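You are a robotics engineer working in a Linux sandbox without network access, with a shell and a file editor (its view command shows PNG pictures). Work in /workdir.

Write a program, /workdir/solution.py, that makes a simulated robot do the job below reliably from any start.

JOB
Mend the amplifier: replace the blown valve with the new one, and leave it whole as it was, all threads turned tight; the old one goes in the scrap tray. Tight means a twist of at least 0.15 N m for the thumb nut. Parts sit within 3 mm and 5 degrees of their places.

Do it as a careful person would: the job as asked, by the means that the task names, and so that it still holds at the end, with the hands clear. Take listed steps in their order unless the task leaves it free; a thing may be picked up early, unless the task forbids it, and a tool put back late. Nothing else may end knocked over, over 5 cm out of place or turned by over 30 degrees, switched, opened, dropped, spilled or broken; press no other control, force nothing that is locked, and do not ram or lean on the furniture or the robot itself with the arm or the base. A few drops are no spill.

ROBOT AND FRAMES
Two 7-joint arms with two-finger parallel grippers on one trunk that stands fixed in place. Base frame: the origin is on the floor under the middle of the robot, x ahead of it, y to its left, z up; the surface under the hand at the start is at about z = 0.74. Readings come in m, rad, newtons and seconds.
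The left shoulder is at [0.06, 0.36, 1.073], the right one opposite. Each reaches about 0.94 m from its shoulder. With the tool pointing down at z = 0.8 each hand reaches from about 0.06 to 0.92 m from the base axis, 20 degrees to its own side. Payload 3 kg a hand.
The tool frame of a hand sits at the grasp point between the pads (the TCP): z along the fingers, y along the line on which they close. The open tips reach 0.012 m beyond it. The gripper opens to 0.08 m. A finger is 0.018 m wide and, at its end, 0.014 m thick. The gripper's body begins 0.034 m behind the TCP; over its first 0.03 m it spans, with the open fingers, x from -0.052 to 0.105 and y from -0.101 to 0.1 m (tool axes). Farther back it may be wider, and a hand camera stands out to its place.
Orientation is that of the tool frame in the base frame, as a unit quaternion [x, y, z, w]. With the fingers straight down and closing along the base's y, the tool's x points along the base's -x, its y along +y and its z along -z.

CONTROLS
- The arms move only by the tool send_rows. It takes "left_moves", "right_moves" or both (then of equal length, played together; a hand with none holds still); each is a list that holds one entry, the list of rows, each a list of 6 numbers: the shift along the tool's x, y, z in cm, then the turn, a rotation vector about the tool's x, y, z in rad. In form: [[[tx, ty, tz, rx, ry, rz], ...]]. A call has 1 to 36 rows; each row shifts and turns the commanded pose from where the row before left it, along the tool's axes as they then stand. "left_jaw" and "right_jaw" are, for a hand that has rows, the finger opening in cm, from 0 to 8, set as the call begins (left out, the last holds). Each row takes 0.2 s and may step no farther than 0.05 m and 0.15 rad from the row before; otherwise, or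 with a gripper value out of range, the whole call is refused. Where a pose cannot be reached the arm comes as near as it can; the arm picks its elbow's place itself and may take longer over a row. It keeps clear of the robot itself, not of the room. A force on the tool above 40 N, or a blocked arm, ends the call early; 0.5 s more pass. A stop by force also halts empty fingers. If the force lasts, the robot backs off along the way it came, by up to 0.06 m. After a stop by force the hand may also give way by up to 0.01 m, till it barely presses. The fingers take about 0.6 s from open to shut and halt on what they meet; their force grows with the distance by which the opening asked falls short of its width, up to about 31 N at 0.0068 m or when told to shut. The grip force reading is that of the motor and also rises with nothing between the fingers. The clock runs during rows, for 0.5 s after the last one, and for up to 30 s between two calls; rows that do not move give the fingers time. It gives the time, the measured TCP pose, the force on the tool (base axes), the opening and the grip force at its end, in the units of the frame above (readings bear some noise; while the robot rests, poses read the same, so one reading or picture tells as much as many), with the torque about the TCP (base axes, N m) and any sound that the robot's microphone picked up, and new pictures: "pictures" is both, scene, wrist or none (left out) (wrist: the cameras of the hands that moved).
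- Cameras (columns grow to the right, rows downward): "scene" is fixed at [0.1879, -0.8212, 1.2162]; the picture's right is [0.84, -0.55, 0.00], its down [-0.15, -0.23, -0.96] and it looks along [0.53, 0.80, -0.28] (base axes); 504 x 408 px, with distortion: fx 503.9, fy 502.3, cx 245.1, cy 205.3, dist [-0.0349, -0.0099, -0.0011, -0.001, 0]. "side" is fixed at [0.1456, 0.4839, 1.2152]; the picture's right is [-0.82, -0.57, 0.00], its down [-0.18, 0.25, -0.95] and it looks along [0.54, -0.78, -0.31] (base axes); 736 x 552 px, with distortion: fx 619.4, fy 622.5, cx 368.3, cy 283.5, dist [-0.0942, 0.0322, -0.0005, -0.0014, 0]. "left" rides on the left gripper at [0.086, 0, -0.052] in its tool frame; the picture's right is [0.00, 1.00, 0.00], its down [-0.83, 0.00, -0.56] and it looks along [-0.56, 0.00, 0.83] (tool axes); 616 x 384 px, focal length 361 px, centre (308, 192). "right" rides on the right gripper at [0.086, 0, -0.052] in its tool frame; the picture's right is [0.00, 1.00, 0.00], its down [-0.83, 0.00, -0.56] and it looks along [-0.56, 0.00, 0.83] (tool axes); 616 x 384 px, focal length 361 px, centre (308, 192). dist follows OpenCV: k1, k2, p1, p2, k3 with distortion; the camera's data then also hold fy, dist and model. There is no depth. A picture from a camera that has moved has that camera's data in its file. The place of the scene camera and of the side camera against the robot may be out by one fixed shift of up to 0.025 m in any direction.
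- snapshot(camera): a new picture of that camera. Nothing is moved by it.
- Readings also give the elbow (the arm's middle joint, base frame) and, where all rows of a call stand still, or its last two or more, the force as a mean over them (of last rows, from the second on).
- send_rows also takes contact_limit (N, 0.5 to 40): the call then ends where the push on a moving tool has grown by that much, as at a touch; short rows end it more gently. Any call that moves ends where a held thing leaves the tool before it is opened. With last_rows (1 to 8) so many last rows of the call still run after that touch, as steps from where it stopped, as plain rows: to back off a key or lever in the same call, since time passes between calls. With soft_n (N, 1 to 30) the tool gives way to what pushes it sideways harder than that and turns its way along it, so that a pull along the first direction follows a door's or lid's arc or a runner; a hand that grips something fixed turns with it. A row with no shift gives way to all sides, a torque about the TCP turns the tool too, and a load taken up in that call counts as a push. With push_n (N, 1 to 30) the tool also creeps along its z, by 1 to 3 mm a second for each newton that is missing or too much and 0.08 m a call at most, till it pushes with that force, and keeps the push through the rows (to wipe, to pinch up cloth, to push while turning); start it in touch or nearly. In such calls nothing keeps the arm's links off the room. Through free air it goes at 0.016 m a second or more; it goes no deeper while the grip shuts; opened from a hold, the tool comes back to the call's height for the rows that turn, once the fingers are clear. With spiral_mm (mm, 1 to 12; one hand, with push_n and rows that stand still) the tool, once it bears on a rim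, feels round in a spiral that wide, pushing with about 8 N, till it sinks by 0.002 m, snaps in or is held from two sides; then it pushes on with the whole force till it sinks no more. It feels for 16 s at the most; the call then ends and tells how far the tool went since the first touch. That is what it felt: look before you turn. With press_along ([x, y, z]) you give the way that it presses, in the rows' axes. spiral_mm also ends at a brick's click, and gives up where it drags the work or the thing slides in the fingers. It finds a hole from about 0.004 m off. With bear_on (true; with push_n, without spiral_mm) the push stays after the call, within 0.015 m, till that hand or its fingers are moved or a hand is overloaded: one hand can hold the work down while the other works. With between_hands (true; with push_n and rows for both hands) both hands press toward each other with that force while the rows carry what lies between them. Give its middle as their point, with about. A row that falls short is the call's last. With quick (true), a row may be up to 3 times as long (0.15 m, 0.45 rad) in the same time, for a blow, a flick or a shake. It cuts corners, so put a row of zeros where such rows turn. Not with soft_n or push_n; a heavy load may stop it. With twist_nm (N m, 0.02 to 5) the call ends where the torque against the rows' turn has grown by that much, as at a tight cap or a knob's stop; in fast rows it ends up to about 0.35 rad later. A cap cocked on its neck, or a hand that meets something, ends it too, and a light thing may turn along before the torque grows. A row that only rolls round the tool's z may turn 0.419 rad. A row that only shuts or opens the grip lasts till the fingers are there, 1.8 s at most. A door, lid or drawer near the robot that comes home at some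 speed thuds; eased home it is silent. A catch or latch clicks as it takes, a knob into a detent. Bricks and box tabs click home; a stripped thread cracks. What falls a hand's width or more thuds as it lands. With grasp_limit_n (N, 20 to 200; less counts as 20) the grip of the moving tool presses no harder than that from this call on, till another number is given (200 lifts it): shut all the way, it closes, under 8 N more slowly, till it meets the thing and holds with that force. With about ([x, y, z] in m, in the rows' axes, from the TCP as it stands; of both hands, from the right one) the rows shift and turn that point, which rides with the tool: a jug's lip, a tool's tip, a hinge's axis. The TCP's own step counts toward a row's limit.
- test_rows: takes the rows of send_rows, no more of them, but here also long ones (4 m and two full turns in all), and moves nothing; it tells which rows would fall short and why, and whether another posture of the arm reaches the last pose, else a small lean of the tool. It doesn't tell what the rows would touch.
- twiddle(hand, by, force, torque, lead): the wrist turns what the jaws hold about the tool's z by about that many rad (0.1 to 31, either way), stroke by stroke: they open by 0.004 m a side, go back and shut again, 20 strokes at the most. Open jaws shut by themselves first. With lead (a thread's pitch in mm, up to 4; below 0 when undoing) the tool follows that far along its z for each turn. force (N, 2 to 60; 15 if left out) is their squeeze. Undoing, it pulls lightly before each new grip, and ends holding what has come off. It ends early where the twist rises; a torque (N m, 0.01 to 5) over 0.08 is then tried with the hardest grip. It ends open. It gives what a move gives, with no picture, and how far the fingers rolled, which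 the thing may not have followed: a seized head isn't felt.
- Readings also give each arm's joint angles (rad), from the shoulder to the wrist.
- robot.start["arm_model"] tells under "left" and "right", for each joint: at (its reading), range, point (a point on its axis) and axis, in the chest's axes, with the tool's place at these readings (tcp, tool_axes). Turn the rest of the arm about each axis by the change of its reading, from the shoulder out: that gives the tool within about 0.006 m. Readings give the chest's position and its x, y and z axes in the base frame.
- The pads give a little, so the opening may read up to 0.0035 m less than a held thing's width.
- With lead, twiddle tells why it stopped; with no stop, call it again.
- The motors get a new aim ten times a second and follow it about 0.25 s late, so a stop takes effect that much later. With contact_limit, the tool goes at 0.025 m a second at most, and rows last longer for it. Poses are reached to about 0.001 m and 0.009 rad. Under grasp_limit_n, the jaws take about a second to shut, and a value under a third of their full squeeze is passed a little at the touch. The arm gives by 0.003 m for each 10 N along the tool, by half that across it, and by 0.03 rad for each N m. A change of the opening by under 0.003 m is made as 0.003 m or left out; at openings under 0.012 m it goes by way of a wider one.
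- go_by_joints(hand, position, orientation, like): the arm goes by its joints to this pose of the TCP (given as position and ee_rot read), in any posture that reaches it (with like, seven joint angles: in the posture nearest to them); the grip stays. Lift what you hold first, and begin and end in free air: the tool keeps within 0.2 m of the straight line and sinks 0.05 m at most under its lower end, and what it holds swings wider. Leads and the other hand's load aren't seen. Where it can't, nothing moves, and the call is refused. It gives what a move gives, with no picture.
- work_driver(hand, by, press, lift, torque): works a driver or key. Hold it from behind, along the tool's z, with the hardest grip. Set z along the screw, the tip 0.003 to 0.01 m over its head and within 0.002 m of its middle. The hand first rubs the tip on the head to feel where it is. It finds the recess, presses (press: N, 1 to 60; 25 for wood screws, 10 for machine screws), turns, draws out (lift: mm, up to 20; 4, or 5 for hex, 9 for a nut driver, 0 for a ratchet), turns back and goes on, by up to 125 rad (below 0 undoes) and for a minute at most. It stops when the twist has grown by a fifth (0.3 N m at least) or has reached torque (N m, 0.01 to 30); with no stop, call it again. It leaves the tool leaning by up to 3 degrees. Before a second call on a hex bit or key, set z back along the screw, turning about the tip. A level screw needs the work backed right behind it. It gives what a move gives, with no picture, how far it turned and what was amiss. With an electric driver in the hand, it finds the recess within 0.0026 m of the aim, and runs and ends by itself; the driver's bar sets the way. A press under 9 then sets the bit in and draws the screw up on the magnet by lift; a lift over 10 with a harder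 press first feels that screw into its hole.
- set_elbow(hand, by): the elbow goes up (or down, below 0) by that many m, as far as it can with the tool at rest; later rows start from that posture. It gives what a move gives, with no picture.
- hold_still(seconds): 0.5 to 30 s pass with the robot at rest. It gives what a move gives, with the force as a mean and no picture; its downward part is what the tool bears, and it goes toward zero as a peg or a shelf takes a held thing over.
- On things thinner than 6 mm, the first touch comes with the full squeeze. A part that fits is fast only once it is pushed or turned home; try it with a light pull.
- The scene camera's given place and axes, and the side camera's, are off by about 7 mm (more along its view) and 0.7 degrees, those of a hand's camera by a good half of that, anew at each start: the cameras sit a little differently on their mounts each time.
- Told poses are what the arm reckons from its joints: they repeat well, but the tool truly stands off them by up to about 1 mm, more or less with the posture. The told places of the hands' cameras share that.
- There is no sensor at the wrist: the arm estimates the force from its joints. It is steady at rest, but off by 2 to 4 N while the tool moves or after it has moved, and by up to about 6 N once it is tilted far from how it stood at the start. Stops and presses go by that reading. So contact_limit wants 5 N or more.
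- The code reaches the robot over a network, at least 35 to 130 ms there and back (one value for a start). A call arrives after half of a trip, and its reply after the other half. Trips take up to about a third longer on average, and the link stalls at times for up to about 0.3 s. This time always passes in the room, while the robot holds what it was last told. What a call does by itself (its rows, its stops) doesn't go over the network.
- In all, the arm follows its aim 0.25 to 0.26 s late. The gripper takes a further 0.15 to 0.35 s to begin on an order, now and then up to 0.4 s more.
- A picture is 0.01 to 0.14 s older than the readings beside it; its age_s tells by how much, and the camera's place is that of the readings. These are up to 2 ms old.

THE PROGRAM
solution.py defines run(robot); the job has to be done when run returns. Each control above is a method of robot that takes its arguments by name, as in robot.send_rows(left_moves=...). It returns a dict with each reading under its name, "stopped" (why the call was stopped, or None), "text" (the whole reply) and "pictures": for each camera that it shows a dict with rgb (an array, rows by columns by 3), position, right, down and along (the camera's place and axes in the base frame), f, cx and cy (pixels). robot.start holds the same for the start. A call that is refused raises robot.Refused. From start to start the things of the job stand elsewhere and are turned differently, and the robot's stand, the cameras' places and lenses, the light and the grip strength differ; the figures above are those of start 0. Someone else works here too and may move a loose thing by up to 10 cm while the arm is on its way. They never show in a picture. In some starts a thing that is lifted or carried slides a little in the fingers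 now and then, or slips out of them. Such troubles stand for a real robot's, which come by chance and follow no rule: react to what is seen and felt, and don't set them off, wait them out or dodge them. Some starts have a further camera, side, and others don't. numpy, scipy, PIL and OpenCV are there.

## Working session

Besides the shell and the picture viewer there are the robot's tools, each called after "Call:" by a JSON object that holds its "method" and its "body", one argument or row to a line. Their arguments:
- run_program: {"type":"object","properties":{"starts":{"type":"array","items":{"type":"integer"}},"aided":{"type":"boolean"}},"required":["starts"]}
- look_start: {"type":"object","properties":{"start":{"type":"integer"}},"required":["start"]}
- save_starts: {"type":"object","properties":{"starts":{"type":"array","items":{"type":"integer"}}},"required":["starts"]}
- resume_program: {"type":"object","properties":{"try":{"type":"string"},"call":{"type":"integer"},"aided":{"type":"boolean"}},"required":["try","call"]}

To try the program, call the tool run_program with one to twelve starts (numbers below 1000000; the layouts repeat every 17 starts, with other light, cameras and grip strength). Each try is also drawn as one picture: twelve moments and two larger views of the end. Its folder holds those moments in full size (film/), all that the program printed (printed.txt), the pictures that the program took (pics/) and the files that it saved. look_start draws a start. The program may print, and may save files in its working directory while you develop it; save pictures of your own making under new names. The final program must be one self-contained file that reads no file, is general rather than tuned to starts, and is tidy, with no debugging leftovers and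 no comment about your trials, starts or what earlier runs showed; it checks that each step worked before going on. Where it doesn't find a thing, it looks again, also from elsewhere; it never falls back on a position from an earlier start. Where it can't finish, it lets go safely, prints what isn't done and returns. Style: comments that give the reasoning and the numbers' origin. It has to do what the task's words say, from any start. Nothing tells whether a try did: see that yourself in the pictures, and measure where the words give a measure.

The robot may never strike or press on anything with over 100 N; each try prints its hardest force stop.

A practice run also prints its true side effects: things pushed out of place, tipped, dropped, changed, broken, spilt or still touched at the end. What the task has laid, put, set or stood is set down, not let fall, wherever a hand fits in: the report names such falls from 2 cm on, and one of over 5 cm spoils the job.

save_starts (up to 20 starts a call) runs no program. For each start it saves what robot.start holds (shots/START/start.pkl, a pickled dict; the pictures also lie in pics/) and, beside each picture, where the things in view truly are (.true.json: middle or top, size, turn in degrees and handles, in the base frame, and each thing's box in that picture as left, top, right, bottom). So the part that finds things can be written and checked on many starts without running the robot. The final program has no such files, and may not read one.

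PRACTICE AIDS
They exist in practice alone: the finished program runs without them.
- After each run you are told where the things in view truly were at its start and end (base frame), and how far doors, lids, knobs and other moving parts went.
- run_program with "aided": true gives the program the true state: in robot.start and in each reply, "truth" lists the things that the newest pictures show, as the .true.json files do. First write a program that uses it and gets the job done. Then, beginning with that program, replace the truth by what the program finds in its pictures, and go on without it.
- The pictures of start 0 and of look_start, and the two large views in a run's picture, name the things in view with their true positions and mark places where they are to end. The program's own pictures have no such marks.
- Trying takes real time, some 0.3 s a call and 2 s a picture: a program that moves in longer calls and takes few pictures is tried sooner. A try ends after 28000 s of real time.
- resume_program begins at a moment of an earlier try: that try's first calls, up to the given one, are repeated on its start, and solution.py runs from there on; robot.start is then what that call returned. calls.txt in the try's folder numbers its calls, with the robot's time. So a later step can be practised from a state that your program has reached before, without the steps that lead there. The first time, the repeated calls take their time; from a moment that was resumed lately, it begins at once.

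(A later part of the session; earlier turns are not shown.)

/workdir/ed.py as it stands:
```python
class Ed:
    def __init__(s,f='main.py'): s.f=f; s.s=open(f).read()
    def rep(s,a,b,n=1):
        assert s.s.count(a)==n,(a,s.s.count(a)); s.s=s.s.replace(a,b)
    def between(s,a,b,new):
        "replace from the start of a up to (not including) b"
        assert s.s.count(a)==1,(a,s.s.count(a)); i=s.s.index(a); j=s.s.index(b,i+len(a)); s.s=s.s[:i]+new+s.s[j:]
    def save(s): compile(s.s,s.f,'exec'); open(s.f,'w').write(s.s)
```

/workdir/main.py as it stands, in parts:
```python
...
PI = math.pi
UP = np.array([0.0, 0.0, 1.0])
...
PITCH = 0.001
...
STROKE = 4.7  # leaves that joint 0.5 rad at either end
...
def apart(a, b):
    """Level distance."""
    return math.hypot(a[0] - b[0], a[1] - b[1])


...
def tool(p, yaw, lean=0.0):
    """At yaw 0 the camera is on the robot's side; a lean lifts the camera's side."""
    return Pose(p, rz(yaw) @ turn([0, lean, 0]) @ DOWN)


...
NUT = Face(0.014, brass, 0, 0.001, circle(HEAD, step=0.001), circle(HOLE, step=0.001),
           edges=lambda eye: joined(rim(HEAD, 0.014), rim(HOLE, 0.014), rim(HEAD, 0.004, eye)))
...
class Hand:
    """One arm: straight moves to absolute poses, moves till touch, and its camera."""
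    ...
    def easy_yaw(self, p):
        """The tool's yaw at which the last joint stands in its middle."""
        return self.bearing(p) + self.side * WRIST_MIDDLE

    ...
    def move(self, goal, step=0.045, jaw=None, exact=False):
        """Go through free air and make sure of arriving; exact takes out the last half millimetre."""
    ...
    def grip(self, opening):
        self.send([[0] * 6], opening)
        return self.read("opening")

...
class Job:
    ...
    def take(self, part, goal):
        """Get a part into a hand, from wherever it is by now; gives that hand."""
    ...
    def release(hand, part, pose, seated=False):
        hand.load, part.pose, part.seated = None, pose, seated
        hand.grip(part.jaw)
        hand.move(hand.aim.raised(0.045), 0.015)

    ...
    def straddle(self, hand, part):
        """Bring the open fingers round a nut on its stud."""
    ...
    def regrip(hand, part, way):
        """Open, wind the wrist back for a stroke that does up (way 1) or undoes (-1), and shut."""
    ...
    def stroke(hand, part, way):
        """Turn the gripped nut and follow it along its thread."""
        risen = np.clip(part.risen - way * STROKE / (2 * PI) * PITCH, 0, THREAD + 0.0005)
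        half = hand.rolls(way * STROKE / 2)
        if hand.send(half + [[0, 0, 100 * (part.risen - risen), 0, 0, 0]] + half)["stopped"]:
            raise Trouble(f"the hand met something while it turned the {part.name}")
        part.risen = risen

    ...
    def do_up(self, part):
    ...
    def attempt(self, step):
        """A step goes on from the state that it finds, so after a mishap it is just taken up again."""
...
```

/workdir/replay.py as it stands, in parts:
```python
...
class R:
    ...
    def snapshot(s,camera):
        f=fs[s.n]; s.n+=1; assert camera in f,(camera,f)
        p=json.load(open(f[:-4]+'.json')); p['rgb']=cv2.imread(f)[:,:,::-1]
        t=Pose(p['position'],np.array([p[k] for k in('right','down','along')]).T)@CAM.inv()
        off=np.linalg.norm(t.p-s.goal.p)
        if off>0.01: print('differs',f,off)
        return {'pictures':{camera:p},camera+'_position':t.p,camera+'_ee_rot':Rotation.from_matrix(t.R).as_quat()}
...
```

Call:
{"method": "run_program", "body": {
  "starts": [236,1,2,3,4,5,6,7,8,9,10,11],
  "aided": true
}}

```text
start 236: the program ran to its end; ended at 1602 s after 1239 calls; force stops 0; side effects: none; picture: runs/070_start236/film.png
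truly, at the start (base frame, m): valve retainer middle [0.706, 0.055, 0.884], turned -90.0 degrees; valve cage middle [0.706, 0.055, 0.864], turned -90.0 degrees; valve middle [0.706, 0.1, 0.837], turned -90.0 degrees; valve middle [0.575, -0.054, 0.794], turned -87.0 degrees; thumb nut middle [0.706, 0.055, 0.895], turned -90.0 degrees; thumb nut middle [0.706, 0.156, 0.922], turned -90.0 degrees; thumb nut middle [0.706, -0.046, 0.922], turned -90.0 degrees; blown valve middle [0.706, 0.01, 0.837], turned -90.0 degrees; scrap top [0.553, 0.164, 0.744], turned -70.0 degrees; diffuser block middle [0.591, -0.233, 0.781], turned -96.0 degrees; diffuser block middle [0.515, -0.235, 0.757], turned -90.0 degrees; diffuser block middle [0.588, -0.31, 0.769], turned -87.0 degrees; diffuser block middle [0.667, -0.233, 0.781], turned -91.0 degrees; diffuser block middle [0.515, -0.31, 0.757], turned -84.0 degrees; diffuser block middle [0.743, -0.23, 0.793], turned -95.0 degrees; diffuser block middle [0.588, -0.385, 0.757], turned -95.0 degrees
truly, at the end (base frame, m): valve retainer middle [0.703, 0.056, 0.884], turned -89.0 degrees; valve cage middle [0.703, 0.056, 0.864], turned -89.0 degrees; valve middle [0.703, 0.101, 0.837], turned -89.0 degrees; valve middle [0.575, -0.054, 0.794], turned -87.0 degrees; thumb nut middle [0.703, 0.056, 0.895], turned -89.0 degrees; thumb nut middle [0.702, 0.157, 0.922], turned -98.0 degrees; thumb nut middle [0.705, -0.045, 0.922], turned -89.0 degrees; blown valve middle [0.704, 0.011, 0.837], turned -89.0 degrees; scrap top [0.553, 0.164, 0.744], turned -70.0 degrees; valve amplifier middle [0.74, 0.056, 0.832], turned -89.0 degrees; scrap tray middle [0.553, 0.164, 0.757], turned -70.0 degrees; valve holder middle [0.575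, -0.054, 0.751], turned -87.0 degrees; amplifier leaflet middle [1.02, 0.072, 0.873], turned -90.0 degrees; red plug middle [0.604, 0.456, 0.746], turned 90.0 degrees; red patch lead middle [0.703, 0.475, 0.743]; red plug middle [0.604, 0.494, 0.746], turned 90.0 degrees
{'undo': 129, 'A': 86, 'B': 43, 'C': 21} {'A': ['touch', 'touch', 'touch', 'touch', 'touch'], 'C': ['touch', 'touch', 'touch', 'touch', 'touch', 'touch', 'touch', 'touch'], 'undo': ['touch', 'touch', 'touch', 'touch', 'touch'], 'B': ['touch', 'touch', 'touch', 'touch']}

start 1: the program ran to its end; ended at 1459 s after 1056 calls; force stops 0; side effects: none; picture: runs/070_start1/film.png
truly, at the start (base frame, m): valve retainer middle [0.656, 0.005, 0.884], turned -90.0 degrees; valve cage middle [0.656, 0.005, 0.864], turned -90.0 degrees; valve middle [0.656, 0.05, 0.837], turned -90.0 degrees; valve middle [0.544, -0.095, 0.794], turned -90.0 degrees; thumb nut middle [0.656, 0.005, 0.895], turned -90.0 degrees; thumb nut middle [0.656, 0.106, 0.922], turned -90.0 degrees; thumb nut middle [0.656, -0.096, 0.922], turned -90.0 degrees; blown valve middle [0.656, -0.04, 0.837], turned -90.0 degrees; scrap top [0.511, 0.093, 0.744], turned -105.0 degrees; diffuser block middle [0.693, -0.28, 0.793], turned -95.0 degrees; diffuser block middle [0.617, -0.283, 0.781], turned -91.0 degrees; diffuser block middle [0.541, -0.283, 0.781], turned -96.0 degrees; diffuser block middle [0.769, -0.28, 0.793], turned -92.0 degrees; red plug middle [0.554, 0.406, 0.746], turned 90.0 degrees; diffuser block middle [0.538, -0.36, 0.769], turned -87.0 degrees
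truly, at the end (base frame, m): valve retainer middle [0.654, 0.005, 0.884], turned -89.0 degrees; valve cage middle [0.654, 0.005, 0.864], turned -89.0 degrees; valve middle [0.653, 0.05, 0.837], turned -89.0 degrees; valve middle [0.544, -0.095, 0.794], turned -90.0 degrees; thumb nut middle [0.654, 0.005, 0.895], turned -89.0 degrees; thumb nut middle [0.653, 0.106, 0.922], turned -112.0 degrees; thumb nut middle [0.655, -0.096, 0.922], turned -89.0 degrees; blown valve middle [0.654, -0.04, 0.837], turned -89.0 degrees; scrap top [0.511, 0.093, 0.744], turned -105.0 degrees; valve amplifier middle [0.691, 0.006, 0.832], turned -89.0 degrees; scrap tray middle [0.511, 0.093, 0.757], turned -105.0 degrees; valve holder middle [0.544, -0.095, 0.751], turned -90.0 degrees; amplifier leaflet middle [0.964, 0.01, 0.873], turned -85.0 degrees; red plug middle [0.554, 0.406, 0.746], turned 90.0 degrees; red patch lead middle [0.653, 0.425, 0.743]; red plug middle [0.554, 0.444, 0.746], turned 90.0 degrees
{'undo': 129, 'A': 86, 'B': 43, 'C': 21} {'undo': ['touch', 'touch', 'touch'], 'C': ['touch', 'touch', 'touch', 'touch'], 'B': ['touch']}

start 2: the program ran to its end; ended at 1689 s after 1235 calls; force stops 0; side effects: none; picture: runs/070_start2/film.png
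truly, at the start (base frame, m): valve retainer middle [0.706, 0.055, 0.884], turned -90.0 degrees; valve cage middle [0.706, 0.055, 0.864], turned -90.0 degrees; valve middle [0.706, 0.1, 0.837], turned -90.0 degrees; valve middle [0.577, -0.085, 0.794], turned -67.0 degrees; thumb nut middle [0.706, 0.055, 0.895], turned -90.0 degrees; thumb nut middle [0.706, 0.156, 0.922], turned -90.0 degrees; thumb nut middle [0.706, -0.046, 0.922], turned -90.0 degrees; blown valve middle [0.706, 0.01, 0.837], turned -90.0 degrees; scrap top [0.563, 0.09, 0.744], turned -117.0 degrees; diffuser block middle [0.591, -0.233, 0.781], turned -96.0 degrees; diffuser block middle [0.667, -0.233, 0.781], turned -91.0 degrees; valve holder middle [0.577, -0.085, 0.751], turned -67.0 degrees; diffuser block middle [0.515, -0.235, 0.757], turned -90.0 degrees; diffuser block middle [0.743, -0.23, 0.793], turned -95.0 degrees; diffuser block middle [0.588, -0.31, 0.769], turned -87.0 degrees; diffuser block middle [0.515, -0.31, 0.757], turned -84.0 degrees
truly, at the end (base frame, m): valve retainer middle [0.703, 0.055, 0.884], turned -89.0 degrees; valve cage middle [0.703, 0.055, 0.864], turned -89.0 degrees; valve middle [0.703, 0.1, 0.837], turned -89.0 degrees; valve middle [0.577, -0.085, 0.794], turned -67.0 degrees; thumb nut middle [0.703, 0.055, 0.895], turned -89.0 degrees; thumb nut middle [0.702, 0.156, 0.922], turned -108.0 degrees; thumb nut middle [0.705, -0.046, 0.922], turned -89.0 degrees; blown valve middle [0.704, 0.01, 0.837], turned -89.0 degrees; scrap top [0.563, 0.09, 0.744], turned -117.0 degrees; valve amplifier middle [0.74, 0.055, 0.832], turned -89.0 degrees; scrap tray middle [0.563, 0.09, 0.757], turned -117.0 degrees; valve holder middle [0.577,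 -0.085, 0.751], turned -67.0 degrees; amplifier leaflet middle [1.037, 0.055, 0.873], turned -90.0 degrees; red plug middle [0.604, 0.456, 0.746], turned 90.0 degrees; red patch lead middle [0.703, 0.475, 0.743]; red plug middle [0.604, 0.494, 0.746], turned 90.0 degrees
{'undo': 129, 'A': 86, 'B': 43, 'C': 21} {'undo': ['touch', 'touch', 'touch', 'touch', 'touch', 'touch'], 'C': ['touch', 'touch', 'touch', 'touch', 'touch', 'touch', 'touch'], 'B': ['touch', 'touch', 'touch'], 'A': ['touch', 'touch', 'touch', 'touch', 'touch', 'touch']}

start 3: the program ran to its end; ended at 1821 s after 1402 calls; force stops 0; side effects: none; picture: runs/070_start3/film.png
truly, at the start (base frame, m): valve retainer middle [0.756, -0.145, 0.884], turned -90.0 degrees; valve cage middle [0.756, -0.145, 0.864], turned -90.0 degrees; valve middle [0.756, -0.1, 0.837], turned -90.0 degrees; valve middle [0.611, -0.35, 0.794], turned -82.0 degrees; thumb nut middle [0.756, -0.145, 0.895], turned -90.0 degrees; thumb nut middle [0.756, -0.044, 0.922], turned -90.0 degrees; thumb nut middle [0.756, -0.246, 0.922], turned -90.0 degrees; blown valve middle [0.756, -0.19, 0.837], turned -90.0 degrees; scrap top [0.621, -0.216, 0.744], turned -20.0 degrees; red plug middle [0.654, 0.256, 0.746], turned 90.0 degrees; red plug middle [0.654, 0.294, 0.746], turned 90.0 degrees; diffuser block middle [0.641, -0.433, 0.781], turned -96.0 degrees; valve holder middle [0.611, -0.35, 0.751], turned -82.0 degrees; red patch lead middle [0.753, 0.275, 0.743]; diffuser block middle [0.565, -0.435, 0.757], turned -90.0 degrees; orange plug middle [0.654, 0.328, 0.746], turned 90.0 degrees
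truly, at the end (base frame, m): valve retainer middle [0.755, -0.144, 0.884], turned -91.0 degrees; valve cage middle [0.755, -0.144, 0.864], turned -91.0 degrees; valve middle [0.755, -0.099, 0.837], turned -91.0 degrees; valve middle [0.611, -0.35, 0.794], turned -82.0 degrees; thumb nut middle [0.755, -0.144, 0.895], turned -91.0 degrees; thumb nut middle [0.756, -0.043, 0.922], turned -91.0 degrees; thumb nut middle [0.753, -0.245, 0.922], turned -116.0 degrees; blown valve middle [0.754, -0.189, 0.837], turned -91.0 degrees; scrap top [0.621, -0.216, 0.744], turned -20.0 degrees; valve amplifier middle [0.792, -0.145, 0.832], turned -91.0 degrees; diffuser block middle [0.793, -0.43, 0.793], turned -95.0 degrees; scrap tray middle [0.621, -0.216, 0.757], turned -20.0 degrees; diffuser block middle [0.717, -0.433, 0.781], turned -91.0 degrees; diffuser block middle [0.869, -0.43, 0.793], turned -92.0 degrees; valve holder middle [0.611, -0.35, 0.751], turned -82.0 degrees; diffuser block middle [0.641, -0.433, 0.781], turned -96.0 degrees
{'undo': 129, 'A': 86, 'B': 43, 'C': 21} {'C': ['touch', 'touch', 'touch', 'touch', 'touch', 'touch', 'touch', 'touch'], 'B': ['touch', 'touch', 'touch', 'touch', 'touch', 'touch', 'touch'], 'A': ['touch', 'touch', 'touch', 'touch', 'touch', 'touch', 'touch', 'touch', 'touch', 'touch', 'touch', 'touch', 'touch', 'touch', 'touch'], 'undo': ['touch', 'touch', 'touch', 'touch', 'touch', 'touch', 'touch']}

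start 4: the program ran to its end; ended at 1350 s after 904 calls; force stops 1, the hardest at 348 N; side effects: none; picture: runs/070_start4/film.png
truly, at the start (base frame, m): valve retainer middle [0.706, -0.195, 0.884], turned -90.0 degrees; valve cage middle [0.706, -0.195, 0.864], turned -90.0 degrees; valve middle [0.706, -0.15, 0.837], turned -90.0 degrees; valve middle [0.589, -0.272, 0.794], turned -118.0 degrees; thumb nut middle [0.706, -0.195, 0.895], turned -90.0 degrees; thumb nut middle [0.706, -0.094, 0.922], turned -90.0 degrees; thumb nut middle [0.706, -0.296, 0.922], turned -90.0 degrees; blown valve middle [0.706, -0.24, 0.837], turned -90.0 degrees; scrap top [0.57, -0.048, 0.744], turned -100.0 degrees; diffuser block middle [0.591, -0.483, 0.781], turned -96.0 degrees
truly, at the end (base frame, m): valve retainer middle [0.706, -0.194, 0.884], turned -90.0 degrees; valve cage middle [0.706, -0.194, 0.864], turned -90.0 degrees; valve middle [0.706, -0.149, 0.837], turned -90.0 degrees; valve middle [0.589, -0.272, 0.794], turned -118.0 degrees; thumb nut middle [0.706, -0.194, 0.895], turned -90.0 degrees; thumb nut middle [0.705, -0.093, 0.922], turned 31.0 degrees; thumb nut middle [0.706, -0.295, 0.922], turned -90.0 degrees; blown valve middle [0.706, -0.239, 0.837], turned -90.0 degrees; scrap top [0.57, -0.048, 0.744], turned -100.0 degrees; valve amplifier middle [0.743, -0.194, 0.832], turned -90.0 degrees; scrap tray middle [0.57, -0.048, 0.757], turned -100.0 degrees; valve holder middle [0.589, -0.272, 0.751], turned -118.0 degrees; amplifier leaflet middle [1.026, -0.182, 0.873], turned -91.0 degrees; red plug middle [0.604, 0.206, 0.746], turned 90.0 degrees; red patch lead middle [0.703, 0.225, 0.743]; red plug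 middle [0.604, 0.244, 0.746], turned 90.0 degrees
{'undo': 129, 'A': 86, 'B': 43, 'C': 21} {'B': [348]}

start 5: the program ran to its end; ended at 1362 s after 925 calls; force stops 0; side effects: none; picture: runs/070_start5/film.png
truly, at the start (base frame, m): valve retainer middle [0.656, 0.005, 0.884], turned -90.0 degrees; valve cage middle [0.656, 0.005, 0.864], turned -90.0 degrees; valve middle [0.656, 0.05, 0.837], turned -90.0 degrees; valve middle [0.631, -0.196, 0.794], turned -113.0 degrees; thumb nut middle [0.656, 0.005, 0.895], turned -90.0 degrees; thumb nut middle [0.656, 0.106, 0.922], turned -90.0 degrees; thumb nut middle [0.656, -0.096, 0.922], turned -90.0 degrees; blown valve middle [0.656, -0.04, 0.837], turned -90.0 degrees; scrap top [0.497, 0.06, 0.744], turned -94.0 degrees; diffuser block middle [0.541, -0.283, 0.781], turned -96.0 degrees; diffuser block middle [0.617, -0.283, 0.781], turned -91.0 degrees; diffuser block middle [0.693, -0.28, 0.793], turned -95.0 degrees; diffuser block middle [0.538, -0.36, 0.769], turned -87.0 degrees; diffuser block middle [0.465, -0.285, 0.757], turned -90.0 degrees; diffuser block middle [0.465, -0.36, 0.757], turned -84.0 degrees; diffuser block middle [0.538, -0.435, 0.757], turned -95.0 degrees
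truly, at the end (base frame, m): valve retainer middle [0.655, 0.005, 0.884], turned -90.0 degrees; valve cage middle [0.655, 0.005, 0.864], turned -90.0 degrees; valve middle [0.655, 0.05, 0.837], turned -90.0 degrees; valve middle [0.631, -0.196, 0.794], turned -113.0 degrees; thumb nut middle [0.655, 0.005, 0.895], turned -90.0 degrees; thumb nut middle [0.656, 0.106, 0.922], turned -90.0 degrees; thumb nut middle [0.654, -0.096, 0.922], turned -111.0 degrees; blown valve middle [0.655, -0.04, 0.837], turned -90.0 degrees; scrap top [0.497, 0.06, 0.744], turned -94.0 degrees; valve amplifier middle [0.692, 0.005, 0.832], turned -90.0 degrees; valve holder middle [0.631, -0.196, 0.751], turned -113.0 degrees; diffuser block middle [0.693, -0.28, 0.793], turned -95.0 degrees; diffuser block middle [0.617, -0.283, 0.781], turned -91.0 degrees; diffuser block middle [0.769, -0.28, 0.793], turned -92.0 degrees; diffuser block middle [0.541, -0.283, 0.781], turned -96.0 degrees; scrap tray middle [0.497, 0.06, 0.757], turned -94.0 degrees
{'undo': 129, 'A': 86, 'B': 43, 'C': 21} {}

start 6: the program ran to its end; ended at 1440 s after 983 calls; force stops 0; side effects: none; picture: runs/070_start6/film.png
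truly, at the start (base frame, m): valve retainer middle [0.656, 0.005, 0.884], turned -90.0 degrees; valve cage middle [0.656, 0.005, 0.864], turned -90.0 degrees; valve middle [0.656, 0.05, 0.837], turned -90.0 degrees; valve middle [0.514, -0.093, 0.794], turned -69.0 degrees; thumb nut middle [0.656, 0.005, 0.895], turned -90.0 degrees; thumb nut middle [0.656, 0.106, 0.922], turned -90.0 degrees; thumb nut middle [0.656, -0.096, 0.922], turned -90.0 degrees; blown valve middle [0.656, -0.04, 0.837], turned -90.0 degrees; scrap top [0.498, 0.108, 0.744], turned -94.0 degrees; diffuser block middle [0.541, -0.283, 0.781], turned -96.0 degrees; diffuser block middle [0.617, -0.283, 0.781], turned -91.0 degrees; diffuser block middle [0.693, -0.28, 0.793], turned -95.0 degrees; valve holder middle [0.514, -0.093, 0.751], turned -69.0 degrees; diffuser block middle [0.465, -0.285, 0.757], turned -90.0 degrees; diffuser block middle [0.538, -0.36, 0.769], turned -87.0 degrees
truly, at the end (base frame, m): valve retainer middle [0.654, 0.005, 0.884], turned -91.0 degrees; valve cage middle [0.655, 0.006, 0.864], turned -91.0 degrees; valve middle [0.655, 0.05, 0.837], turned -91.0 degrees; valve middle [0.514, -0.093, 0.794], turned -69.0 degrees; thumb nut middle [0.654, 0.005, 0.895], turned -91.0 degrees; thumb nut middle [0.656, 0.106, 0.922], turned -90.0 degrees; thumb nut middle [0.653, -0.096, 0.922], turned -116.0 degrees; blown valve middle [0.654, -0.04, 0.837], turned -91.0 degrees; scrap top [0.498, 0.108, 0.744], turned -94.0 degrees; valve amplifier middle [0.691, 0.005, 0.832], turned -91.0 degrees; diffuser block middle [0.693, -0.28, 0.793], turned -95.0 degrees; valve holder middle [0.514, -0.093, 0.751], turned -69.0 degrees; diffuser block middle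 [0.617, -0.283, 0.781], turned -91.0 degrees; diffuser block middle [0.769, -0.28, 0.793], turned -92.0 degrees; diffuser block middle [0.541, -0.283, 0.781], turned -96.0 degrees; scrap tray middle [0.498, 0.108, 0.757], turned -94.0 degrees
{'undo': 129, 'A': 86, 'B': 43, 'C': 21} {'B': ['touch'], 'undo': ['touch'], 'C': ['touch'], 'A': ['touch']}

start 7: the program ran to its end; ended at 1796 s after 1410 calls; force stops 0; side effects: none; picture: runs/070_start7/film.png
truly, at the start (base frame, m): valve retainer middle [0.656, -0.145, 0.884], turned -90.0 degrees; valve cage middle [0.656, -0.145, 0.864], turned -90.0 degrees; valve middle [0.656, -0.1, 0.837], turned -90.0 degrees; valve middle [0.511, -0.285, 0.794], turned -80.0 degrees; thumb nut middle [0.656, -0.145, 0.895], turned -90.0 degrees; thumb nut middle [0.656, -0.044, 0.922], turned -90.0 degrees; thumb nut middle [0.656, -0.246, 0.922], turned -90.0 degrees; blown valve middle [0.656, -0.19, 0.837], turned -90.0 degrees; scrap top [0.516, 0.008, 0.744], turned -97.0 degrees; diffuser block middle [0.541, -0.433, 0.781], turned -96.0 degrees; diffuser block middle [0.465, -0.435, 0.757], turned -90.0 degrees; scrap tray middle [0.516, 0.008, 0.757], turned -97.0 degrees; red patch lead middle [0.653, 0.275, 0.743]; diffuser block middle [0.617, -0.433, 0.781], turned -91.0 degrees; valve holder middle [0.511, -0.285, 0.751], turned -80.0 degrees; valve amplifier middle [0.693, -0.145, 0.832], turned -90.0 degrees
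truly, at the end (base frame, m): valve retainer middle [0.653, -0.142, 0.884], turned -89.0 degrees; valve cage middle [0.653, -0.142, 0.864], turned -89.0 degrees; valve middle [0.652, -0.097, 0.837], turned -89.0 degrees; valve middle [0.511, -0.285, 0.794], turned -80.0 degrees; thumb nut middle [0.653, -0.142, 0.895], turned -89.0 degrees; thumb nut middle [0.651, -0.041, 0.922], turned -78.0 degrees; thumb nut middle [0.654, -0.243, 0.922], turned -89.0 degrees; blown valve middle [0.654, -0.187, 0.837], turned -89.0 degrees; scrap top [0.516, 0.008, 0.744], turned -97.0 degrees; valve amplifier middle [0.69, -0.142, 0.832], turned -89.0 degrees; scrap tray middle [0.516, 0.008, 0.757], turned -97.0 degrees; amplifier leaflet middle [0.964, -0.145, 0.873], turned -89.0 degrees; valve holder middle [0.511, -0.285, 0.751], turned -80.0 degrees; red plug middle [0.554, 0.256, 0.746], turned 90.0 degrees; red patch lead middle [0.653, 0.275, 0.743]; red plug middle [0.554, 0.294, 0.746], turned 90.0 degrees
trouble the fingers do not get round the left cage nut
{'undo': 100, 'A': 67, 'B': 33, 'C': 16} {'C': ['touch', 'touch', 'touch', 'touch', 'touch', 'touch', 'touch', 'touch', 'touch', 'touch', 'touch'], 'A': ['touch', 'touch', 'touch', 'touch', 'touch', 'touch', 'touch', 'touch', 'touch', 'touch', 'touch', 'touch', 'touch', 'touch', 'touch', 'touch', 'touch', 'touch', 'touch', 'touch', 'touch', 'touch', 'touch', 'touch', 'touch'], 'B': ['touch', 'touch', 'touch', 'touch', 'touch', 'touch', 'touch', 'touch', 'touch', 'touch'], 'undo': ['touch', 'touch']}

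start 8: the program ran to its end; ended at 1105 s after 823 calls; force stops 1, the hardest at 350 N; side effects: none; picture: runs/070_start8/film.png
truly, at the start (base frame, m): valve retainer middle [0.706, -0.195, 0.884], turned -90.0 degrees; valve cage middle [0.706, -0.195, 0.864], turned -90.0 degrees; valve middle [0.706, -0.15, 0.837], turned -90.0 degrees; valve middle [0.521, -0.322, 0.794], turned -67.0 degrees; thumb nut middle [0.706, -0.195, 0.895], turned -90.0 degrees; thumb nut middle [0.706, -0.094, 0.922], turned -90.0 degrees; thumb nut middle [0.706, -0.296, 0.922], turned -90.0 degrees; blown valve middle [0.706, -0.24, 0.837], turned -90.0 degrees; scrap top [0.549, -0.118, 0.744], turned -73.0 degrees; diffuser block middle [0.591, -0.483, 0.781], turned -96.0 degrees; diffuser block middle [0.515, -0.485, 0.757], turned -90.0 degrees; diffuser block middle [0.515, -0.56, 0.757], turned -84.0 degrees; valve holder middle [0.521, -0.322, 0.751], turned -67.0 degrees; diffuser block middle [0.588, -0.56, 0.769], turned -87.0 degrees; red plug middle [0.604, 0.206, 0.746], turned 90.0 degrees; red patch lead middle [0.703, 0.225, 0.743]
truly, at the end (base frame, m): valve retainer middle [0.704, -0.191, 0.884], turned -88.0 degrees; valve cage middle [0.704, -0.191, 0.864], turned -88.0 degrees; valve middle [0.702, -0.146, 0.837], turned -88.0 degrees; valve middle [0.521, -0.322, 0.794], turned -67.0 degrees; thumb nut middle [0.704, -0.191, 0.895], turned -88.0 degrees; thumb nut middle [0.701, -0.09, 0.922], turned -143.0 degrees; thumb nut middle [0.706, -0.292, 0.922], turned -87.0 degrees; blown valve middle [0.705, -0.236, 0.837], turned -88.0 degrees; scrap top [0.549, -0.118, 0.744], turned -73.0 degrees; valve amplifier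 middle [0.741, -0.19, 0.832], turned -88.0 degrees; scrap tray middle [0.549, -0.118, 0.757], turned -73.0 degrees; amplifier leaflet middle [1.0, -0.185, 0.873], turned -88.0 degrees; valve holder middle [0.521, -0.322, 0.751], turned -67.0 degrees; red plug middle [0.604, 0.206, 0.746], turned 90.0 degrees; red patch lead middle [0.703, 0.225, 0.743]; red plug middle [0.604, 0.244, 0.746], turned 90.0 degrees
trouble the fingers do not get round the left cage nut
{'undo': 84, 'A': 56, 'B': 28, 'C': 14} {'A': [350, 'touch', 'touch', 'touch', 'touch', 'touch', 'touch', 'touch', 'touch'], 'C': ['touch', 'touch', 'touch', 'touch'], 'undo': ['touch', 'touch'], 'B': ['touch', 'touch']}

start 9: the program ran to its end; ended at 1473 s after 1207 calls; force stops 0; side effects: none; picture: runs/070_start9/film.png
truly, at the start (base frame, m): valve retainer middle [0.756, -0.195, 0.884], turned -90.0 degrees; valve cage middle [0.756, -0.195, 0.864], turned -90.0 degrees; valve middle [0.756, -0.15, 0.837], turned -90.0 degrees; valve middle [0.633, -0.397, 0.794], turned -98.0 degrees; thumb nut middle [0.756, -0.195, 0.895], turned -90.0 degrees; thumb nut middle [0.756, -0.094, 0.922], turned -90.0 degrees; thumb nut middle [0.756, -0.296, 0.922], turned -90.0 degrees; blown valve middle [0.756, -0.24, 0.837], turned -90.0 degrees; scrap top [0.616, -0.069, 0.744], turned -91.0 degrees; diffuser block middle [0.565, -0.485, 0.757], turned -90.0 degrees; diffuser block middle [0.641, -0.483, 0.781], turned -96.0 degrees; valve holder middle [0.633, -0.397, 0.751], turned -98.0 degrees; red plug middle [0.654, 0.206, 0.746], turned 90.0 degrees; red plug middle [0.654, 0.244, 0.746], turned 90.0 degrees; orange plug middle [0.654, 0.278, 0.746], turned 90.0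 degrees; diffuser block middle [0.565, -0.56, 0.757], turned -84.0 degrees
truly, at the end (base frame, m): valve retainer middle [0.753, -0.194, 0.884], turned -92.0 degrees; valve cage middle [0.753, -0.194, 0.864], turned -92.0 degrees; valve middle [0.754, -0.149, 0.837], turned -92.0 degrees; valve middle [0.633, -0.397, 0.794], turned -98.0 degrees; thumb nut middle [0.753, -0.194, 0.895], turned -91.0 degrees; thumb nut middle [0.756, -0.093, 0.922], turned -91.0 degrees; thumb nut middle [0.75, -0.295, 0.922], turned -124.0 degrees; blown valve middle [0.751, -0.239, 0.837], turned -92.0 degrees; scrap top [0.616, -0.069, 0.744], turned -91.0 degrees; valve amplifier middle [0.79, -0.195, 0.832], turned -92.0 degrees; diffuser block middle [0.793, -0.48, 0.793], turned -95.0 degrees; diffuser block middle [0.717, -0.483, 0.781], turned -91.0 degrees; valve holder middle [0.633, -0.397, 0.751], turned -98.0 degrees; diffuser block middle [0.869, -0.48, 0.793], turned -92.0 degrees; diffuser block middle [0.641, -0.483, 0.781], turned -96.0 degrees; diffuser block middle [0.565, -0.485, 0.757], turned -90.0 degrees
trouble the fingers do not get round the right cage nut
{'undo': 96, 'A': 64, 'B': 32, 'C': 16} {'C': ['touch', 'touch', 'touch', 'touch', 'touch', 'touch', 'touch', 'touch', 'touch'], 'A': ['touch', 'touch', 'touch', 'touch', 'touch', 'touch', 'touch', 'touch', 'touch', 'touch'], 'undo': ['touch', 'touch', 'touch', 'touch', 'touch', 'touch', 'touch'], 'B': ['touch', 'touch', 'touch', 'touch', 'touch', 'touch', 'touch', 'touch', 'touch', 'touch', 'touch']}

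start 10: the program ran to its end; ended at 1366 s after 929 calls; force stops 0; side effects: none; picture: runs/070_start10/film.png
truly, at the start (base frame, m): valve retainer middle [0.656, 0.005, 0.884], turned -90.0 degrees; valve cage middle [0.656, 0.005, 0.864], turned -90.0 degrees; valve middle [0.656, 0.05, 0.837], turned -90.0 degrees; valve middle [0.534, -0.173, 0.794], turned -89.0 degrees; thumb nut middle [0.656, 0.005, 0.895], turned -90.0 degrees; thumb nut middle [0.656, 0.106, 0.922], turned -90.0 degrees; thumb nut middle [0.656, -0.096, 0.922], turned -90.0 degrees; blown valve middle [0.656, -0.04, 0.837], turned -90.0 degrees; scrap top [0.502, -0.033, 0.744], turned -168.0 degrees; diffuser block middle [0.541, -0.283, 0.781], turned -96.0 degrees; diffuser block middle [0.617, -0.283, 0.781], turned -91.0 degrees; diffuser block middle [0.538, -0.36, 0.769], turned -87.0 degrees; diffuser block middle [0.693, -0.28, 0.793], turned -95.0 degrees; diffuser block middle [0.465, -0.285, 0.757], turned -90.0 degrees; diffuser block middle [0.465, -0.36, 0.757], turned -84.0 degrees; valve holder middle [0.534, -0.173, 0.751], turned -89.0 degrees
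truly, at the end (base frame, m): valve retainer middle [0.655, 0.005, 0.884], turned -90.0 degrees; valve cage middle [0.655, 0.005, 0.864], turned -90.0 degrees; valve middle [0.655, 0.05, 0.837], turned -90.0 degrees; valve middle [0.534, -0.173, 0.794], turned -89.0 degrees; thumb nut middle [0.655, 0.005, 0.895], turned -90.0 degrees; thumb nut middle [0.655, 0.106, 0.922], turned -117.0 degrees; thumb nut middle [0.656, -0.096, 0.922], turned -90.0 degrees; blown valve middle [0.656, -0.04, 0.837], turned -90.0 degrees; scrap top [0.502, -0.033, 0.744], turned -168.0 degrees; valve amplifier middle [0.692, 0.006, 0.832], turned -90.0 degrees; scrap tray middle [0.502, -0.033, 0.757], turned -168.0 degrees; amplifier leaflet middle [0.94, 0.009, 0.873], turned -86.0 degrees; valve holder middle [0.534, -0.173, 0.751], turned -89.0 degrees; red plug middle [0.554, 0.406, 0.746], turned 90.0 degrees; red patch lead middle [0.653, 0.425, 0.743]; red plug middle [0.554, 0.444, 0.746], turned 90.0 degrees
{'undo': 129, 'A': 86, 'B': 43, 'C': 21} {}

start 11: the program ran to its end; ended at 1379 s after 1137 calls; force stops 0; side effects: none; picture: runs/070_start11/film.png
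truly, at the start (base frame, m): valve retainer middle [0.656, -0.195, 0.884], turned -90.0 degrees; valve cage middle [0.656, -0.195, 0.864], turned -90.0 degrees; valve middle [0.656, -0.15, 0.837], turned -90.0 degrees; valve middle [0.494, -0.334, 0.794], turned -93.0 degrees; thumb nut middle [0.656, -0.195, 0.895], turned -90.0 degrees; thumb nut middle [0.656, -0.094, 0.922], turned -90.0 degrees; thumb nut middle [0.656, -0.296, 0.922], turned -90.0 degrees; blown valve middle [0.656, -0.24, 0.837], turned -90.0 degrees; scrap top [0.498, -0.041, 0.744], turned -82.0 degrees; diffuser block middle [0.541, -0.483, 0.781], turned -96.0 degrees; red patch lead middle [0.653, 0.225, 0.743]; diffuser block middle [0.617, -0.483, 0.781], turned -91.0 degrees; diffuser block middle [0.693, -0.48, 0.793], turned -95.0 degrees; red plug middle [0.554, 0.206, 0.746], turned 90.0 degrees; red plug middle [0.554, 0.244, 0.746], turned 90.0 degrees; valve holder middle [0.494, -0.334, 0.751], turned -93.0 degrees
truly, at the end (base frame, m): valve retainer middle [0.652, -0.194, 0.884], turned -91.0 degrees; valve cage middle [0.652, -0.194, 0.864], turned -91.0 degrees; valve middle [0.653, -0.149, 0.837], turned -91.0 degrees; valve middle [0.494, -0.334, 0.794], turned -93.0 degrees; thumb nut middle [0.652, -0.194, 0.895], turned -91.0 degrees; thumb nut middle [0.655, -0.093, 0.922], turned -91.0 degrees; thumb nut middle [0.649, -0.295, 0.922], turned -112.0 degrees; blown valve middle [0.651, -0.239, 0.837], turned -91.0 degrees; scrap top [0.498, -0.041, 0.744], turned -82.0 degrees; valve amplifier middle [0.689, -0.195, 0.832], turned -91.0 degrees; diffuser block middle [0.693, -0.48, 0.793], turned -95.0 degrees; diffuser block middle [0.617, -0.483, 0.781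], turned -91.0 degrees; diffuser block middle [0.769, -0.48, 0.793], turned -92.0 degrees; valve holder middle [0.494, -0.334, 0.751], turned -93.0 degrees; diffuser block middle [0.541, -0.483, 0.781], turned -96.0 degrees; amplifier leaflet middle [0.937, -0.187, 0.873], turned -92.0 degrees
trouble the fingers do not get round the right cage nut
{'undo': 89, 'A': 60, 'B': 29, 'C': 15} {'A': ['touch', 'touch', 'touch', 'touch', 'touch', 'touch', 'touch', 'touch', 'touch', 'touch'], 'C': ['touch', 'touch', 'touch', 'touch', 'touch', 'touch'], 'undo': ['touch', 'touch', 'touch', 'touch', 'touch', 'touch', 'touch', 'touch', 'touch', 'touch'], 'B': ['touch', 'touch', 'touch', 'touch', 'touch']}
```

```bash
cd /workdir; cp main_062.py solution.py; cat runs/070_*/printed.txt; grep -h stopped runs/070_*/log.txt | cut -c1-220 | head -40
```

```text
{'undo': 129, 'A': 86, 'B': 43, 'C': 21} {'undo': ['touch', 'touch', 'touch'], 'C': ['touch', 'touch', 'touch', 'touch'], 'B': ['touch']}
{'undo': 129, 'A': 86, 'B': 43, 'C': 21} {}
trouble the fingers do not get round the right cage nut
{'undo': 89, 'A': 60, 'B': 29, 'C': 15} {'A': ['touch', 'touch', 'touch', 'touch', 'touch', 'touch', 'touch', 'touch', 'touch', 'touch'], 'C': ['touch', 'touch', 'touch', 'touch', 'touch', 'touch'], 'undo': ['touch', 'touch', 'touch', 'touch', 'touch', 'touch', 'touch', 'touch', 'touch', 'touch'], 'B': ['touch', 'touch', 'touch', 'touch', 'touch']}
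{'undo': 129, 'A': 86, 'B': 43, 'C': 21} {'undo': ['touch', 'touch', 'touch', 'touch', 'touch', 'touch'], 'C': ['touch', 'touch', 'touch', 'touch', 'touch', 'touch', 'touch'], 'B': ['touch', 'touch', 'touch'], 'A': ['touch', 'touch', 'touch', 'touch', 'touch', 'touch']}
{'undo': 129, 'A': 86, 'B': 43, 'C': 21} {'A': ['touch', 'touch', 'touch', 'touch', 'touch'], 'C': ['touch', 'touch', 'touch', 'touch', 'touch', 'touch', 'touch', 'touch'], 'undo': ['touch', 'touch', 'touch', 'touch', 'touch'], 'B': ['touch', 'touch', 'touch', 'touch']}
{'undo': 129, 'A': 86, 'B': 43, 'C': 21} {'C': ['touch', 'touch', 'touch', 'touch', 'touch', 'touch', 'touch', 'touch'], 'B': ['touch', 'touch', 'touch', 'touch', 'touch', 'touch', 'touch'], 'A': ['touch', 'touch', 'touch', 'touch', 'touch', 'touch', 'touch', 'touch', 'touch', 'touch', 'touch', 'touch', 'touch', 'touch', 'touch'], 'undo': ['touch', 'touch', 'touch', 'touch', 'touch', 'touch', 'touch']}
{'undo': 129, 'A': 86, 'B': 43, 'C': 21} {'B': [348]}
{'undo': 129, 'A': 86, 'B': 43, 'C': 21} {}
{'undo': 129, 'A': 86, 'B': 43, 'C': 21} {'B': ['touch'], 'undo': ['touch'], 'C': ['touch'], 'A': ['touch']}
trouble the fingers do not get round the left cage nut
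{'undo': 100, 'A': 67, 'B': 33, 'C': 16} {'C': ['touch', 'touch', 'touch', 'touch', 'touch', 'touch', 'touch', 'touch', 'touch', 'touch', 'touch'], 'A': ['touch', 'touch', 'touch', 'touch', 'touch', 'touch', 'touch', 'touch', 'touch', 'touch', 'touch', 'touch', 'touch', 'touch', 'touch', 'touch', 'touch', 'touch', 'touch', 'touch', 'touch', 'touch', 'touch', 'touch', 'touch'], 'B': ['touch', 'touch', 'touch', 'touch', 'touch', 'touch', 'touch', 'touch', 'touch', 'touch'], 'undo': ['touch', 'touch']}
trouble the fingers do not get round the left cage nut
{'undo': 84, 'A': 56, 'B': 28, 'C': 14} {'A': [350, 'touch', 'touch', 'touch', 'touch', 'touch', 'touch', 'touch', 'touch'], 'C': ['touch', 'touch', 'touch', 'touch'], 'undo': ['touch', 'touch'], 'B': ['touch', 'touch']}
trouble the fingers do not get round the right cage nut
{'undo': 96, 'A': 64, 'B': 32, 'C': 16} {'C': ['touch', 'touch', 'touch', 'touch', 'touch', 'touch', 'touch', 'touch', 'touch'], 'A': ['touch', 'touch', 'touch', 'touch', 'touch', 'touch', 'touch', 'touch', 'touch', 'touch'], 'undo': ['touch', 'touch', 'touch', 'touch', 'touch', 'touch', 'touch'], 'B': ['touch', 'touch', 'touch', 'touch', 'touch', 'touch', 'touch', 'touch', 'touch', 'touch', 'touch']}
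1151.8 undo 4 stopped in row 4 (left hand): the force on the tool changed by as much as was asked; the commanded pose now lies on the row's line, as far along as the tool got [0.2, -0.2, 0.1] 0.0235
1182.3 C 12 stopped in row 8 (left hand): the force on the tool changed by as much as was asked; the commanded pose now lies on the row's line, as far along as the tool got [-1.3, 1.4, 0.7] 0.0238
1211.2 undo 4 stopped in row 4 (left hand): the force on the tool changed by as much as was asked; the commanded pose now lies on the row's line, as far along as the tool got [-2.9, 0.7, 0.2] 0.0235
1243.5 C 12 stopped in row 9 (left hand): the force on the tool changed by as much as was asked; the commanded pose now lies on the row's line, as far along as the tool got [-2.3, 2.4, 2.2] 0.0238
1311.3 undo 3 stopped in row 3 (left hand): the force on the tool changed by as much as was asked; the commanded pose now lies on the row's line, as far along as the tool got [-0.8, 0.7, -0.5] 0.0238
1339.6 C 12 stopped in row 9 (left hand): the force on the tool changed by as much as was asked; the commanded pose now lies on the row's line, as far along as the tool got [-1.8, 4.0, 1.7] 0.0238
1393.5 C 12 stopped in row 9 (left hand): the force on the tool changed by as much as was asked; the commanded pose now lies on the row's line, as far along as the tool got [-1.7, 5.2, -0.5] 0.0235
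1419.4 B 16 stopped in row 15 (left hand): the force on the tool changed by as much as was asked; the commanded pose now lies on the row's line, as far along as the tool got [0.0, 0.6, -0.1] 0.0235
561.8 A 6 stopped in row 6 (right hand): the force on the tool changed by as much as was asked; the commanded pose now lies on the row's line, as far along as the tool got [-2.7, -0.2, 0.5] 0.0237
689.0 A 5 stopped in row 5 (right hand): the force on the tool changed by as much as was asked; the commanded pose now lies on the row's line, as far along as the tool got [0.8, 0.2, -0.8] 0.0235
725.6 C 12 stopped in row 6 (right hand): the force on the tool changed by as much as was asked; the commanded pose now lies on the row's line, as far along as the tool got [-0.8, -3.1, 0.6] 0.0235
776.0 C 12 stopped in row 12 (right hand): the force on the tool changed by as much as was asked; the commanded pose now lies on the row's line, as far along as the tool got [-1.5, 2.2, -0.2] 0.0241
857.1 C 12 stopped in row 6 (right hand): the force on the tool changed by as much as was asked; the commanded pose now lies on the row's line, as far along as the tool got [-0.5, 1.3, 1.9] 0.0235
872.1 undo 3 stopped in row 3 (right hand): the force on the tool changed by as much as was asked; the commanded pose now lies on the row's line, as far along as the tool got [-1.3, 1.3, 1.0] 0.0235
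891.9 A 5 stopped in row 4 (right hand): the force on the tool changed by as much as was asked; the commanded pose now lies on the row's line, as far along as the tool got [1.6, -2.3, 1.5] 0.0237
914.2 B 19 stopped in row 11 (right hand): the force on the tool changed by as much as was asked; the commanded pose now lies on the row's line, as far along as the tool got [-2.4, -1.5, 1.2] 0.0235
933.9 A 5 stopped in row 4 (right hand): the force on the tool changed by as much as was asked; the commanded pose now lies on the row's line, as far along as the tool got [-1.8, 2.9, -0.8] 0.0235
959.1 C 12 stopped in row 5 (right hand): the force on the tool changed by as much as was asked; the commanded pose now lies on the row's line, as far along as the tool got [-1.0, -1.2, -0.6] 0.0235
974.5 undo 2 stopped in row 2 (right hand): the force on the tool changed by as much as was asked; the commanded pose now lies on the row's line, as far along as the tool got [1.1, -1.4, -0.3] 0.0235
996.0 undo 4 stopped in row 4 (right hand): the force on the tool changed by as much as was asked; the commanded pose now lies on the row's line, as far along as the tool got [0.4, -0.2, -0.9] 0.0237
1017.5 B 22 stopped in row 13 (right hand): the force on the tool changed by as much as was asked; the commanded pose now lies on the row's line, as far along as the tool got [1.4, 0.7, -0.1] 0.0235
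1033.1 undo 3 stopped in row 3 (right hand): the force on the tool changed by as much as was asked; the commanded pose now lies on the row's line, as far along as the tool got [-0.1, -2.6, -0.3] 0.0235
1051.9 A 5 stopped in row 5 (right hand): the force on the tool changed by as much as was asked; the commanded pose now lies on the row's line, as far along as the tool got [-0.2, 1.4, 0.6] 0.0237
1066.7 undo 4 stopped in row 4 (right hand): the force on the tool changed by as much as was asked; the commanded pose now lies on the row's line, as far along as the tool got [-1.8, -1.6, -0.2] 0.0235
1084.0 A 6 stopped in row 4 (right hand): the force on the tool changed by as much as was asked; the commanded pose now lies on the row's line, as far along as the tool got [0.0, 0.2, -0.2] 0.0237
1099.9 undo 4 stopped in row 4 (right hand): the force on the tool changed by as much as was asked; the commanded pose now lies on the row's line, as far along as the tool got [-0.3, 0.4, -0.3] 0.0235
1121.5 B 22 stopped in row 11 (right hand): the force on the tool changed by as much as was asked; the commanded pose now lies on the row's line, as far along as the tool got [0.1, -0.7, -0.3] 0.0237
1147.6 A 6 stopped in row 6 (right hand): the force on the tool changed by as much as was asked; the commanded pose now lies on the row's line, as far along as the tool got [-0.2, -0.9, -0.6] 0.0237
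1164.9 undo 3 stopped in row 3 (right hand): the force on the tool changed by as much as was asked; the commanded pose now lies on the row's line, as far along as the tool got [-2.3, -3.0, 0.6] 0.0235
1185.5 B 19 stopped in row 11 (right hand): the force on the tool changed by as much as was asked; the commanded pose now lies on the row's line, as far along as the tool got [-2.3, -1.1, -0.9] 0.0237
1204.5 C 12 stopped in row 4 (right hand): the force on the tool changed by as much as was asked; the commanded pose now lies on the row's line, as far along as the tool got [-4.8, 4.5, 2.5] 0.0235
1226.2 A 6 stopped in row 4 (right hand): the force on the tool changed by as much as was asked; the commanded pose now lies on the row's line, as far along as the tool got [-3.7, 1.3, 1.3] 0.0235
1241.4 undo 2 stopped in row 2 (right hand): the force on the tool changed by as much as was asked; the commanded pose now lies on the row's line, as far along as the tool got [0.0, -0.4, 1.5] 0.0239
1261.0 B 17 stopped in row 7 (right hand): the force on the tool changed by as much as was asked; the commanded pose now lies on the row's line, as far along as the tool got [0.0, -0.2, 0.1] 0.0237
1274.6 undo 4 stopped in row 4 (right hand): the force on the tool changed by as much as was asked; the commanded pose now lies on the row's line, as far along as the tool got [-4.3, -0.9, 1.2] 0.0235
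1301.9 A 5 stopped in row 5 (right hand): the force on the tool changed by as much as was asked; the commanded pose now lies on the row's line, as far along as the tool got [4.1, -2.9, 0.7] 0.0225
1323.7 C 12 stopped in row 4 (right hand): the force on the tool changed by as much as was asked; the commanded pose now lies on the row's line, as far along as the tool got [8.6, -11.1, -0.9] 0.021
1340.5 undo 3 stopped in row 3 (right hand): the force on the tool changed by as much as was asked; the commanded pose now lies on the row's line, as far along as the tool got [-1.0, -0.4, -0.9] 0.0235
1359.8 A 5 stopped in row 5 (right hand): the force on the tool changed by as much as was asked; the commanded pose now lies on the row's line, as far along as the tool got [6.9, -17.3, -2.1] 0.0
896.7 undo 2 stopped in row 2 (left hand): the force on the tool changed by as much as was asked; the commanded pose now lies on the row's line, as far along as the tool got [-1.6, -0.7, 1.6] 0.0237
```

```bash
cd /workdir; cmp solution.py main_062.py && echo restored; for s in 4 8; do echo == $s; grep -n -B4 -A3 "passed its limit" runs/070_start$s/log.txt | cut -c1-200; done; cat runs/070_*/log.txt | awk '{print $2}' | sort | uniq -c
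```

```text
restored
== 4
275-1313.4 A 4 None [0.5, 3.4, -0.4] 0.0238
276-1314.7 undo 3 None [-1.8, 2.3, 1.1] 0.0235
277-1321.8 A 6 None [-0.2, 2.1, -0.4] 0.0238
278-1322.9 undo 2 None [-4.0, -1.1, 0.3] 0.0235
279:1328.0 B 16 stopped in row 2 (right hand): the force on the tool passed its limit at 348 N (the readings are from after the stop); the commanded pose is now the measured one [-10.1, -4.3, 24.9] 0.
== 8
132-674.9 A 4 None [1.0, 2.5, -0.7] 0.0237
133-676.1 undo 3 None [0.0, 5.4, -0.9] 0.0237
134-685.3 B 21 None [0.8, 0.6, -1.3] 0.0239
135-686.5 undo 3 None [3.4, 4.6, -1.1] 0.0237
136:691.9 A 5 stopped in row 4 (right hand): the force on the tool passed its limit at 350 N (the readings are from after the stop); the commanded pose is now the measured one [-0.2, 2.0, -1.2] 0.0
137-704.1 undo 2 None [10.1, -0.6, 0.8] 0.0237
138-709.2 A 4 None [-3.3, 2.3, -2.0] 0.0239
139-717.5 C 12 stopped in row 12 (right hand): the force on the tool changed by as much as was asked; the commanded pose now lies on the row's line, as far along as the tool got [-0.2, 1.6, 1.1] 0.023
    935 A
    466 B
    229 C
   1401 undo
```

```bash
cd /workdir; python - <<'E'
from ed import Ed
e=Ed()
e.rep('''        for _ in range(4):
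            for _ in range(1 + math.ceil(part.risen / PITCH * 2 * PI / STROKE)):  # the thread, and a stroke more
                self.regrip(hand, part, 1)
                self.stroke(hand, part, 1)
            hand.grip(part.jaw)
            hand.move(tool(hand.amp(part.seat(NUT.height * UP)), hand.easy_yaw(seat.p)))
            reply = hand.call("twiddle", hand=hand.name, by=2, force=30, torque=0.16, lead=1000 * PITCH)
''','''        # Pads that slide on a seated nut may catch on a knurl, so the long strokes end just short of the seat.
        for _ in range(math.floor(part.risen / PITCH * 2 * PI / STROKE)):
            self.regrip(hand, part, 1)
            self.stroke(hand, part, 1)
        for _ in range(8):  # enough for the whole thread
            hand.grip(part.jaw)
            hand.move(tool(hand.amp(part.seat(NUT.height * UP)), hand.easy_yaw(seat.p)))
            reply = hand.call("twiddle", hand=hand.name, by=STROKE, force=30, torque=0.16, lead=1000 * PITCH)
''')
e.save()
E
diff main.py main_062.py
cat > stub_doup.py <<'E'
import sys
sys.path.insert(0,'/workdir')
import numpy as np
import main as M
def run(robot):
    job=M.Job(robot); job.attempt(job.prepare)
    log=open('log.txt','w')
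    rng=np.random.default_rng(int(abs(job.amp.p[1])*1e6)%100000)
    cur={}
    def yaw(hand):
        r=robot.snapshot(camera=hand.name); p=(job.amp@cur['part'].seat).p
        t=[t for t in r['truth'] if 'nut' in t['name'] and M.apart(t['centre'],p)<0.01]
        return (t[0]['yaw'], t[0]['centre'][2]) if t else None
    call=M.Hand.call
    def logged(hand, control, **a):
        if control!='twiddle': return call(hand, control, **a)
        y0=yaw(hand); t0=hand.readings['t']; r=call(hand, control, **a); y1=yaw(hand)
        log.write(f"TW {y0} {y1} {r['t']-t0:.1f} | {r['stopped']} | {r['text'].splitlines()[-1][:200]}\n"); log.flush()
        return r
    M.Hand.call=logged
    for i in range(4):
        part=cur['part']=job.cage_nuts[(i+int(rng.integers(2)))%2]
        try:
            job.attempt(lambda: job.take(part, job.amp@part.seat))
            job.attempt(lambda: job.do_up(part))
        except job.failures as e:
            print('trouble', e); break
        hand=job.active; y2=yaw(hand)
        job.straddle(hand, part); job.regrip(hand, part, 1); job.stroke(hand, part, 1)
        job.release(hand, part, job.amp@part.seat, seated=True)
        log.write(f"END {y2} after a further stroke {yaw(hand)}\n"); log.flush()
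    print(job.doubts)
E
cp stub_doup.py solution.py
```

```text
1704,1708c1704,1707
<         # Pads that slide on a seated nut may catch on a knurl, so the long strokes end just short of the seat.
<         for _ in range(math.floor(part.risen / PITCH * 2 * PI / STROKE)):
<             self.regrip(hand, part, 1)
<             self.stroke(hand, part, 1)
<         for _ in range(8):  # enough for the whole thread
---
>         for _ in range(4):
>             for _ in range(1 + math.ceil(part.risen / PITCH * 2 * PI / STROKE)):  # the thread, and a stroke more
>                 self.regrip(hand, part, 1)
>                 self.stroke(hand, part, 1)
1711c1710
<             reply = hand.call("twiddle", hand=hand.name, by=STROKE, force=30, torque=0.16, lead=1000 * PITCH)
---
>             reply = hand.call("twiddle", hand=hand.name, by=2, force=30, torque=0.16, lead=1000 * PITCH)
```

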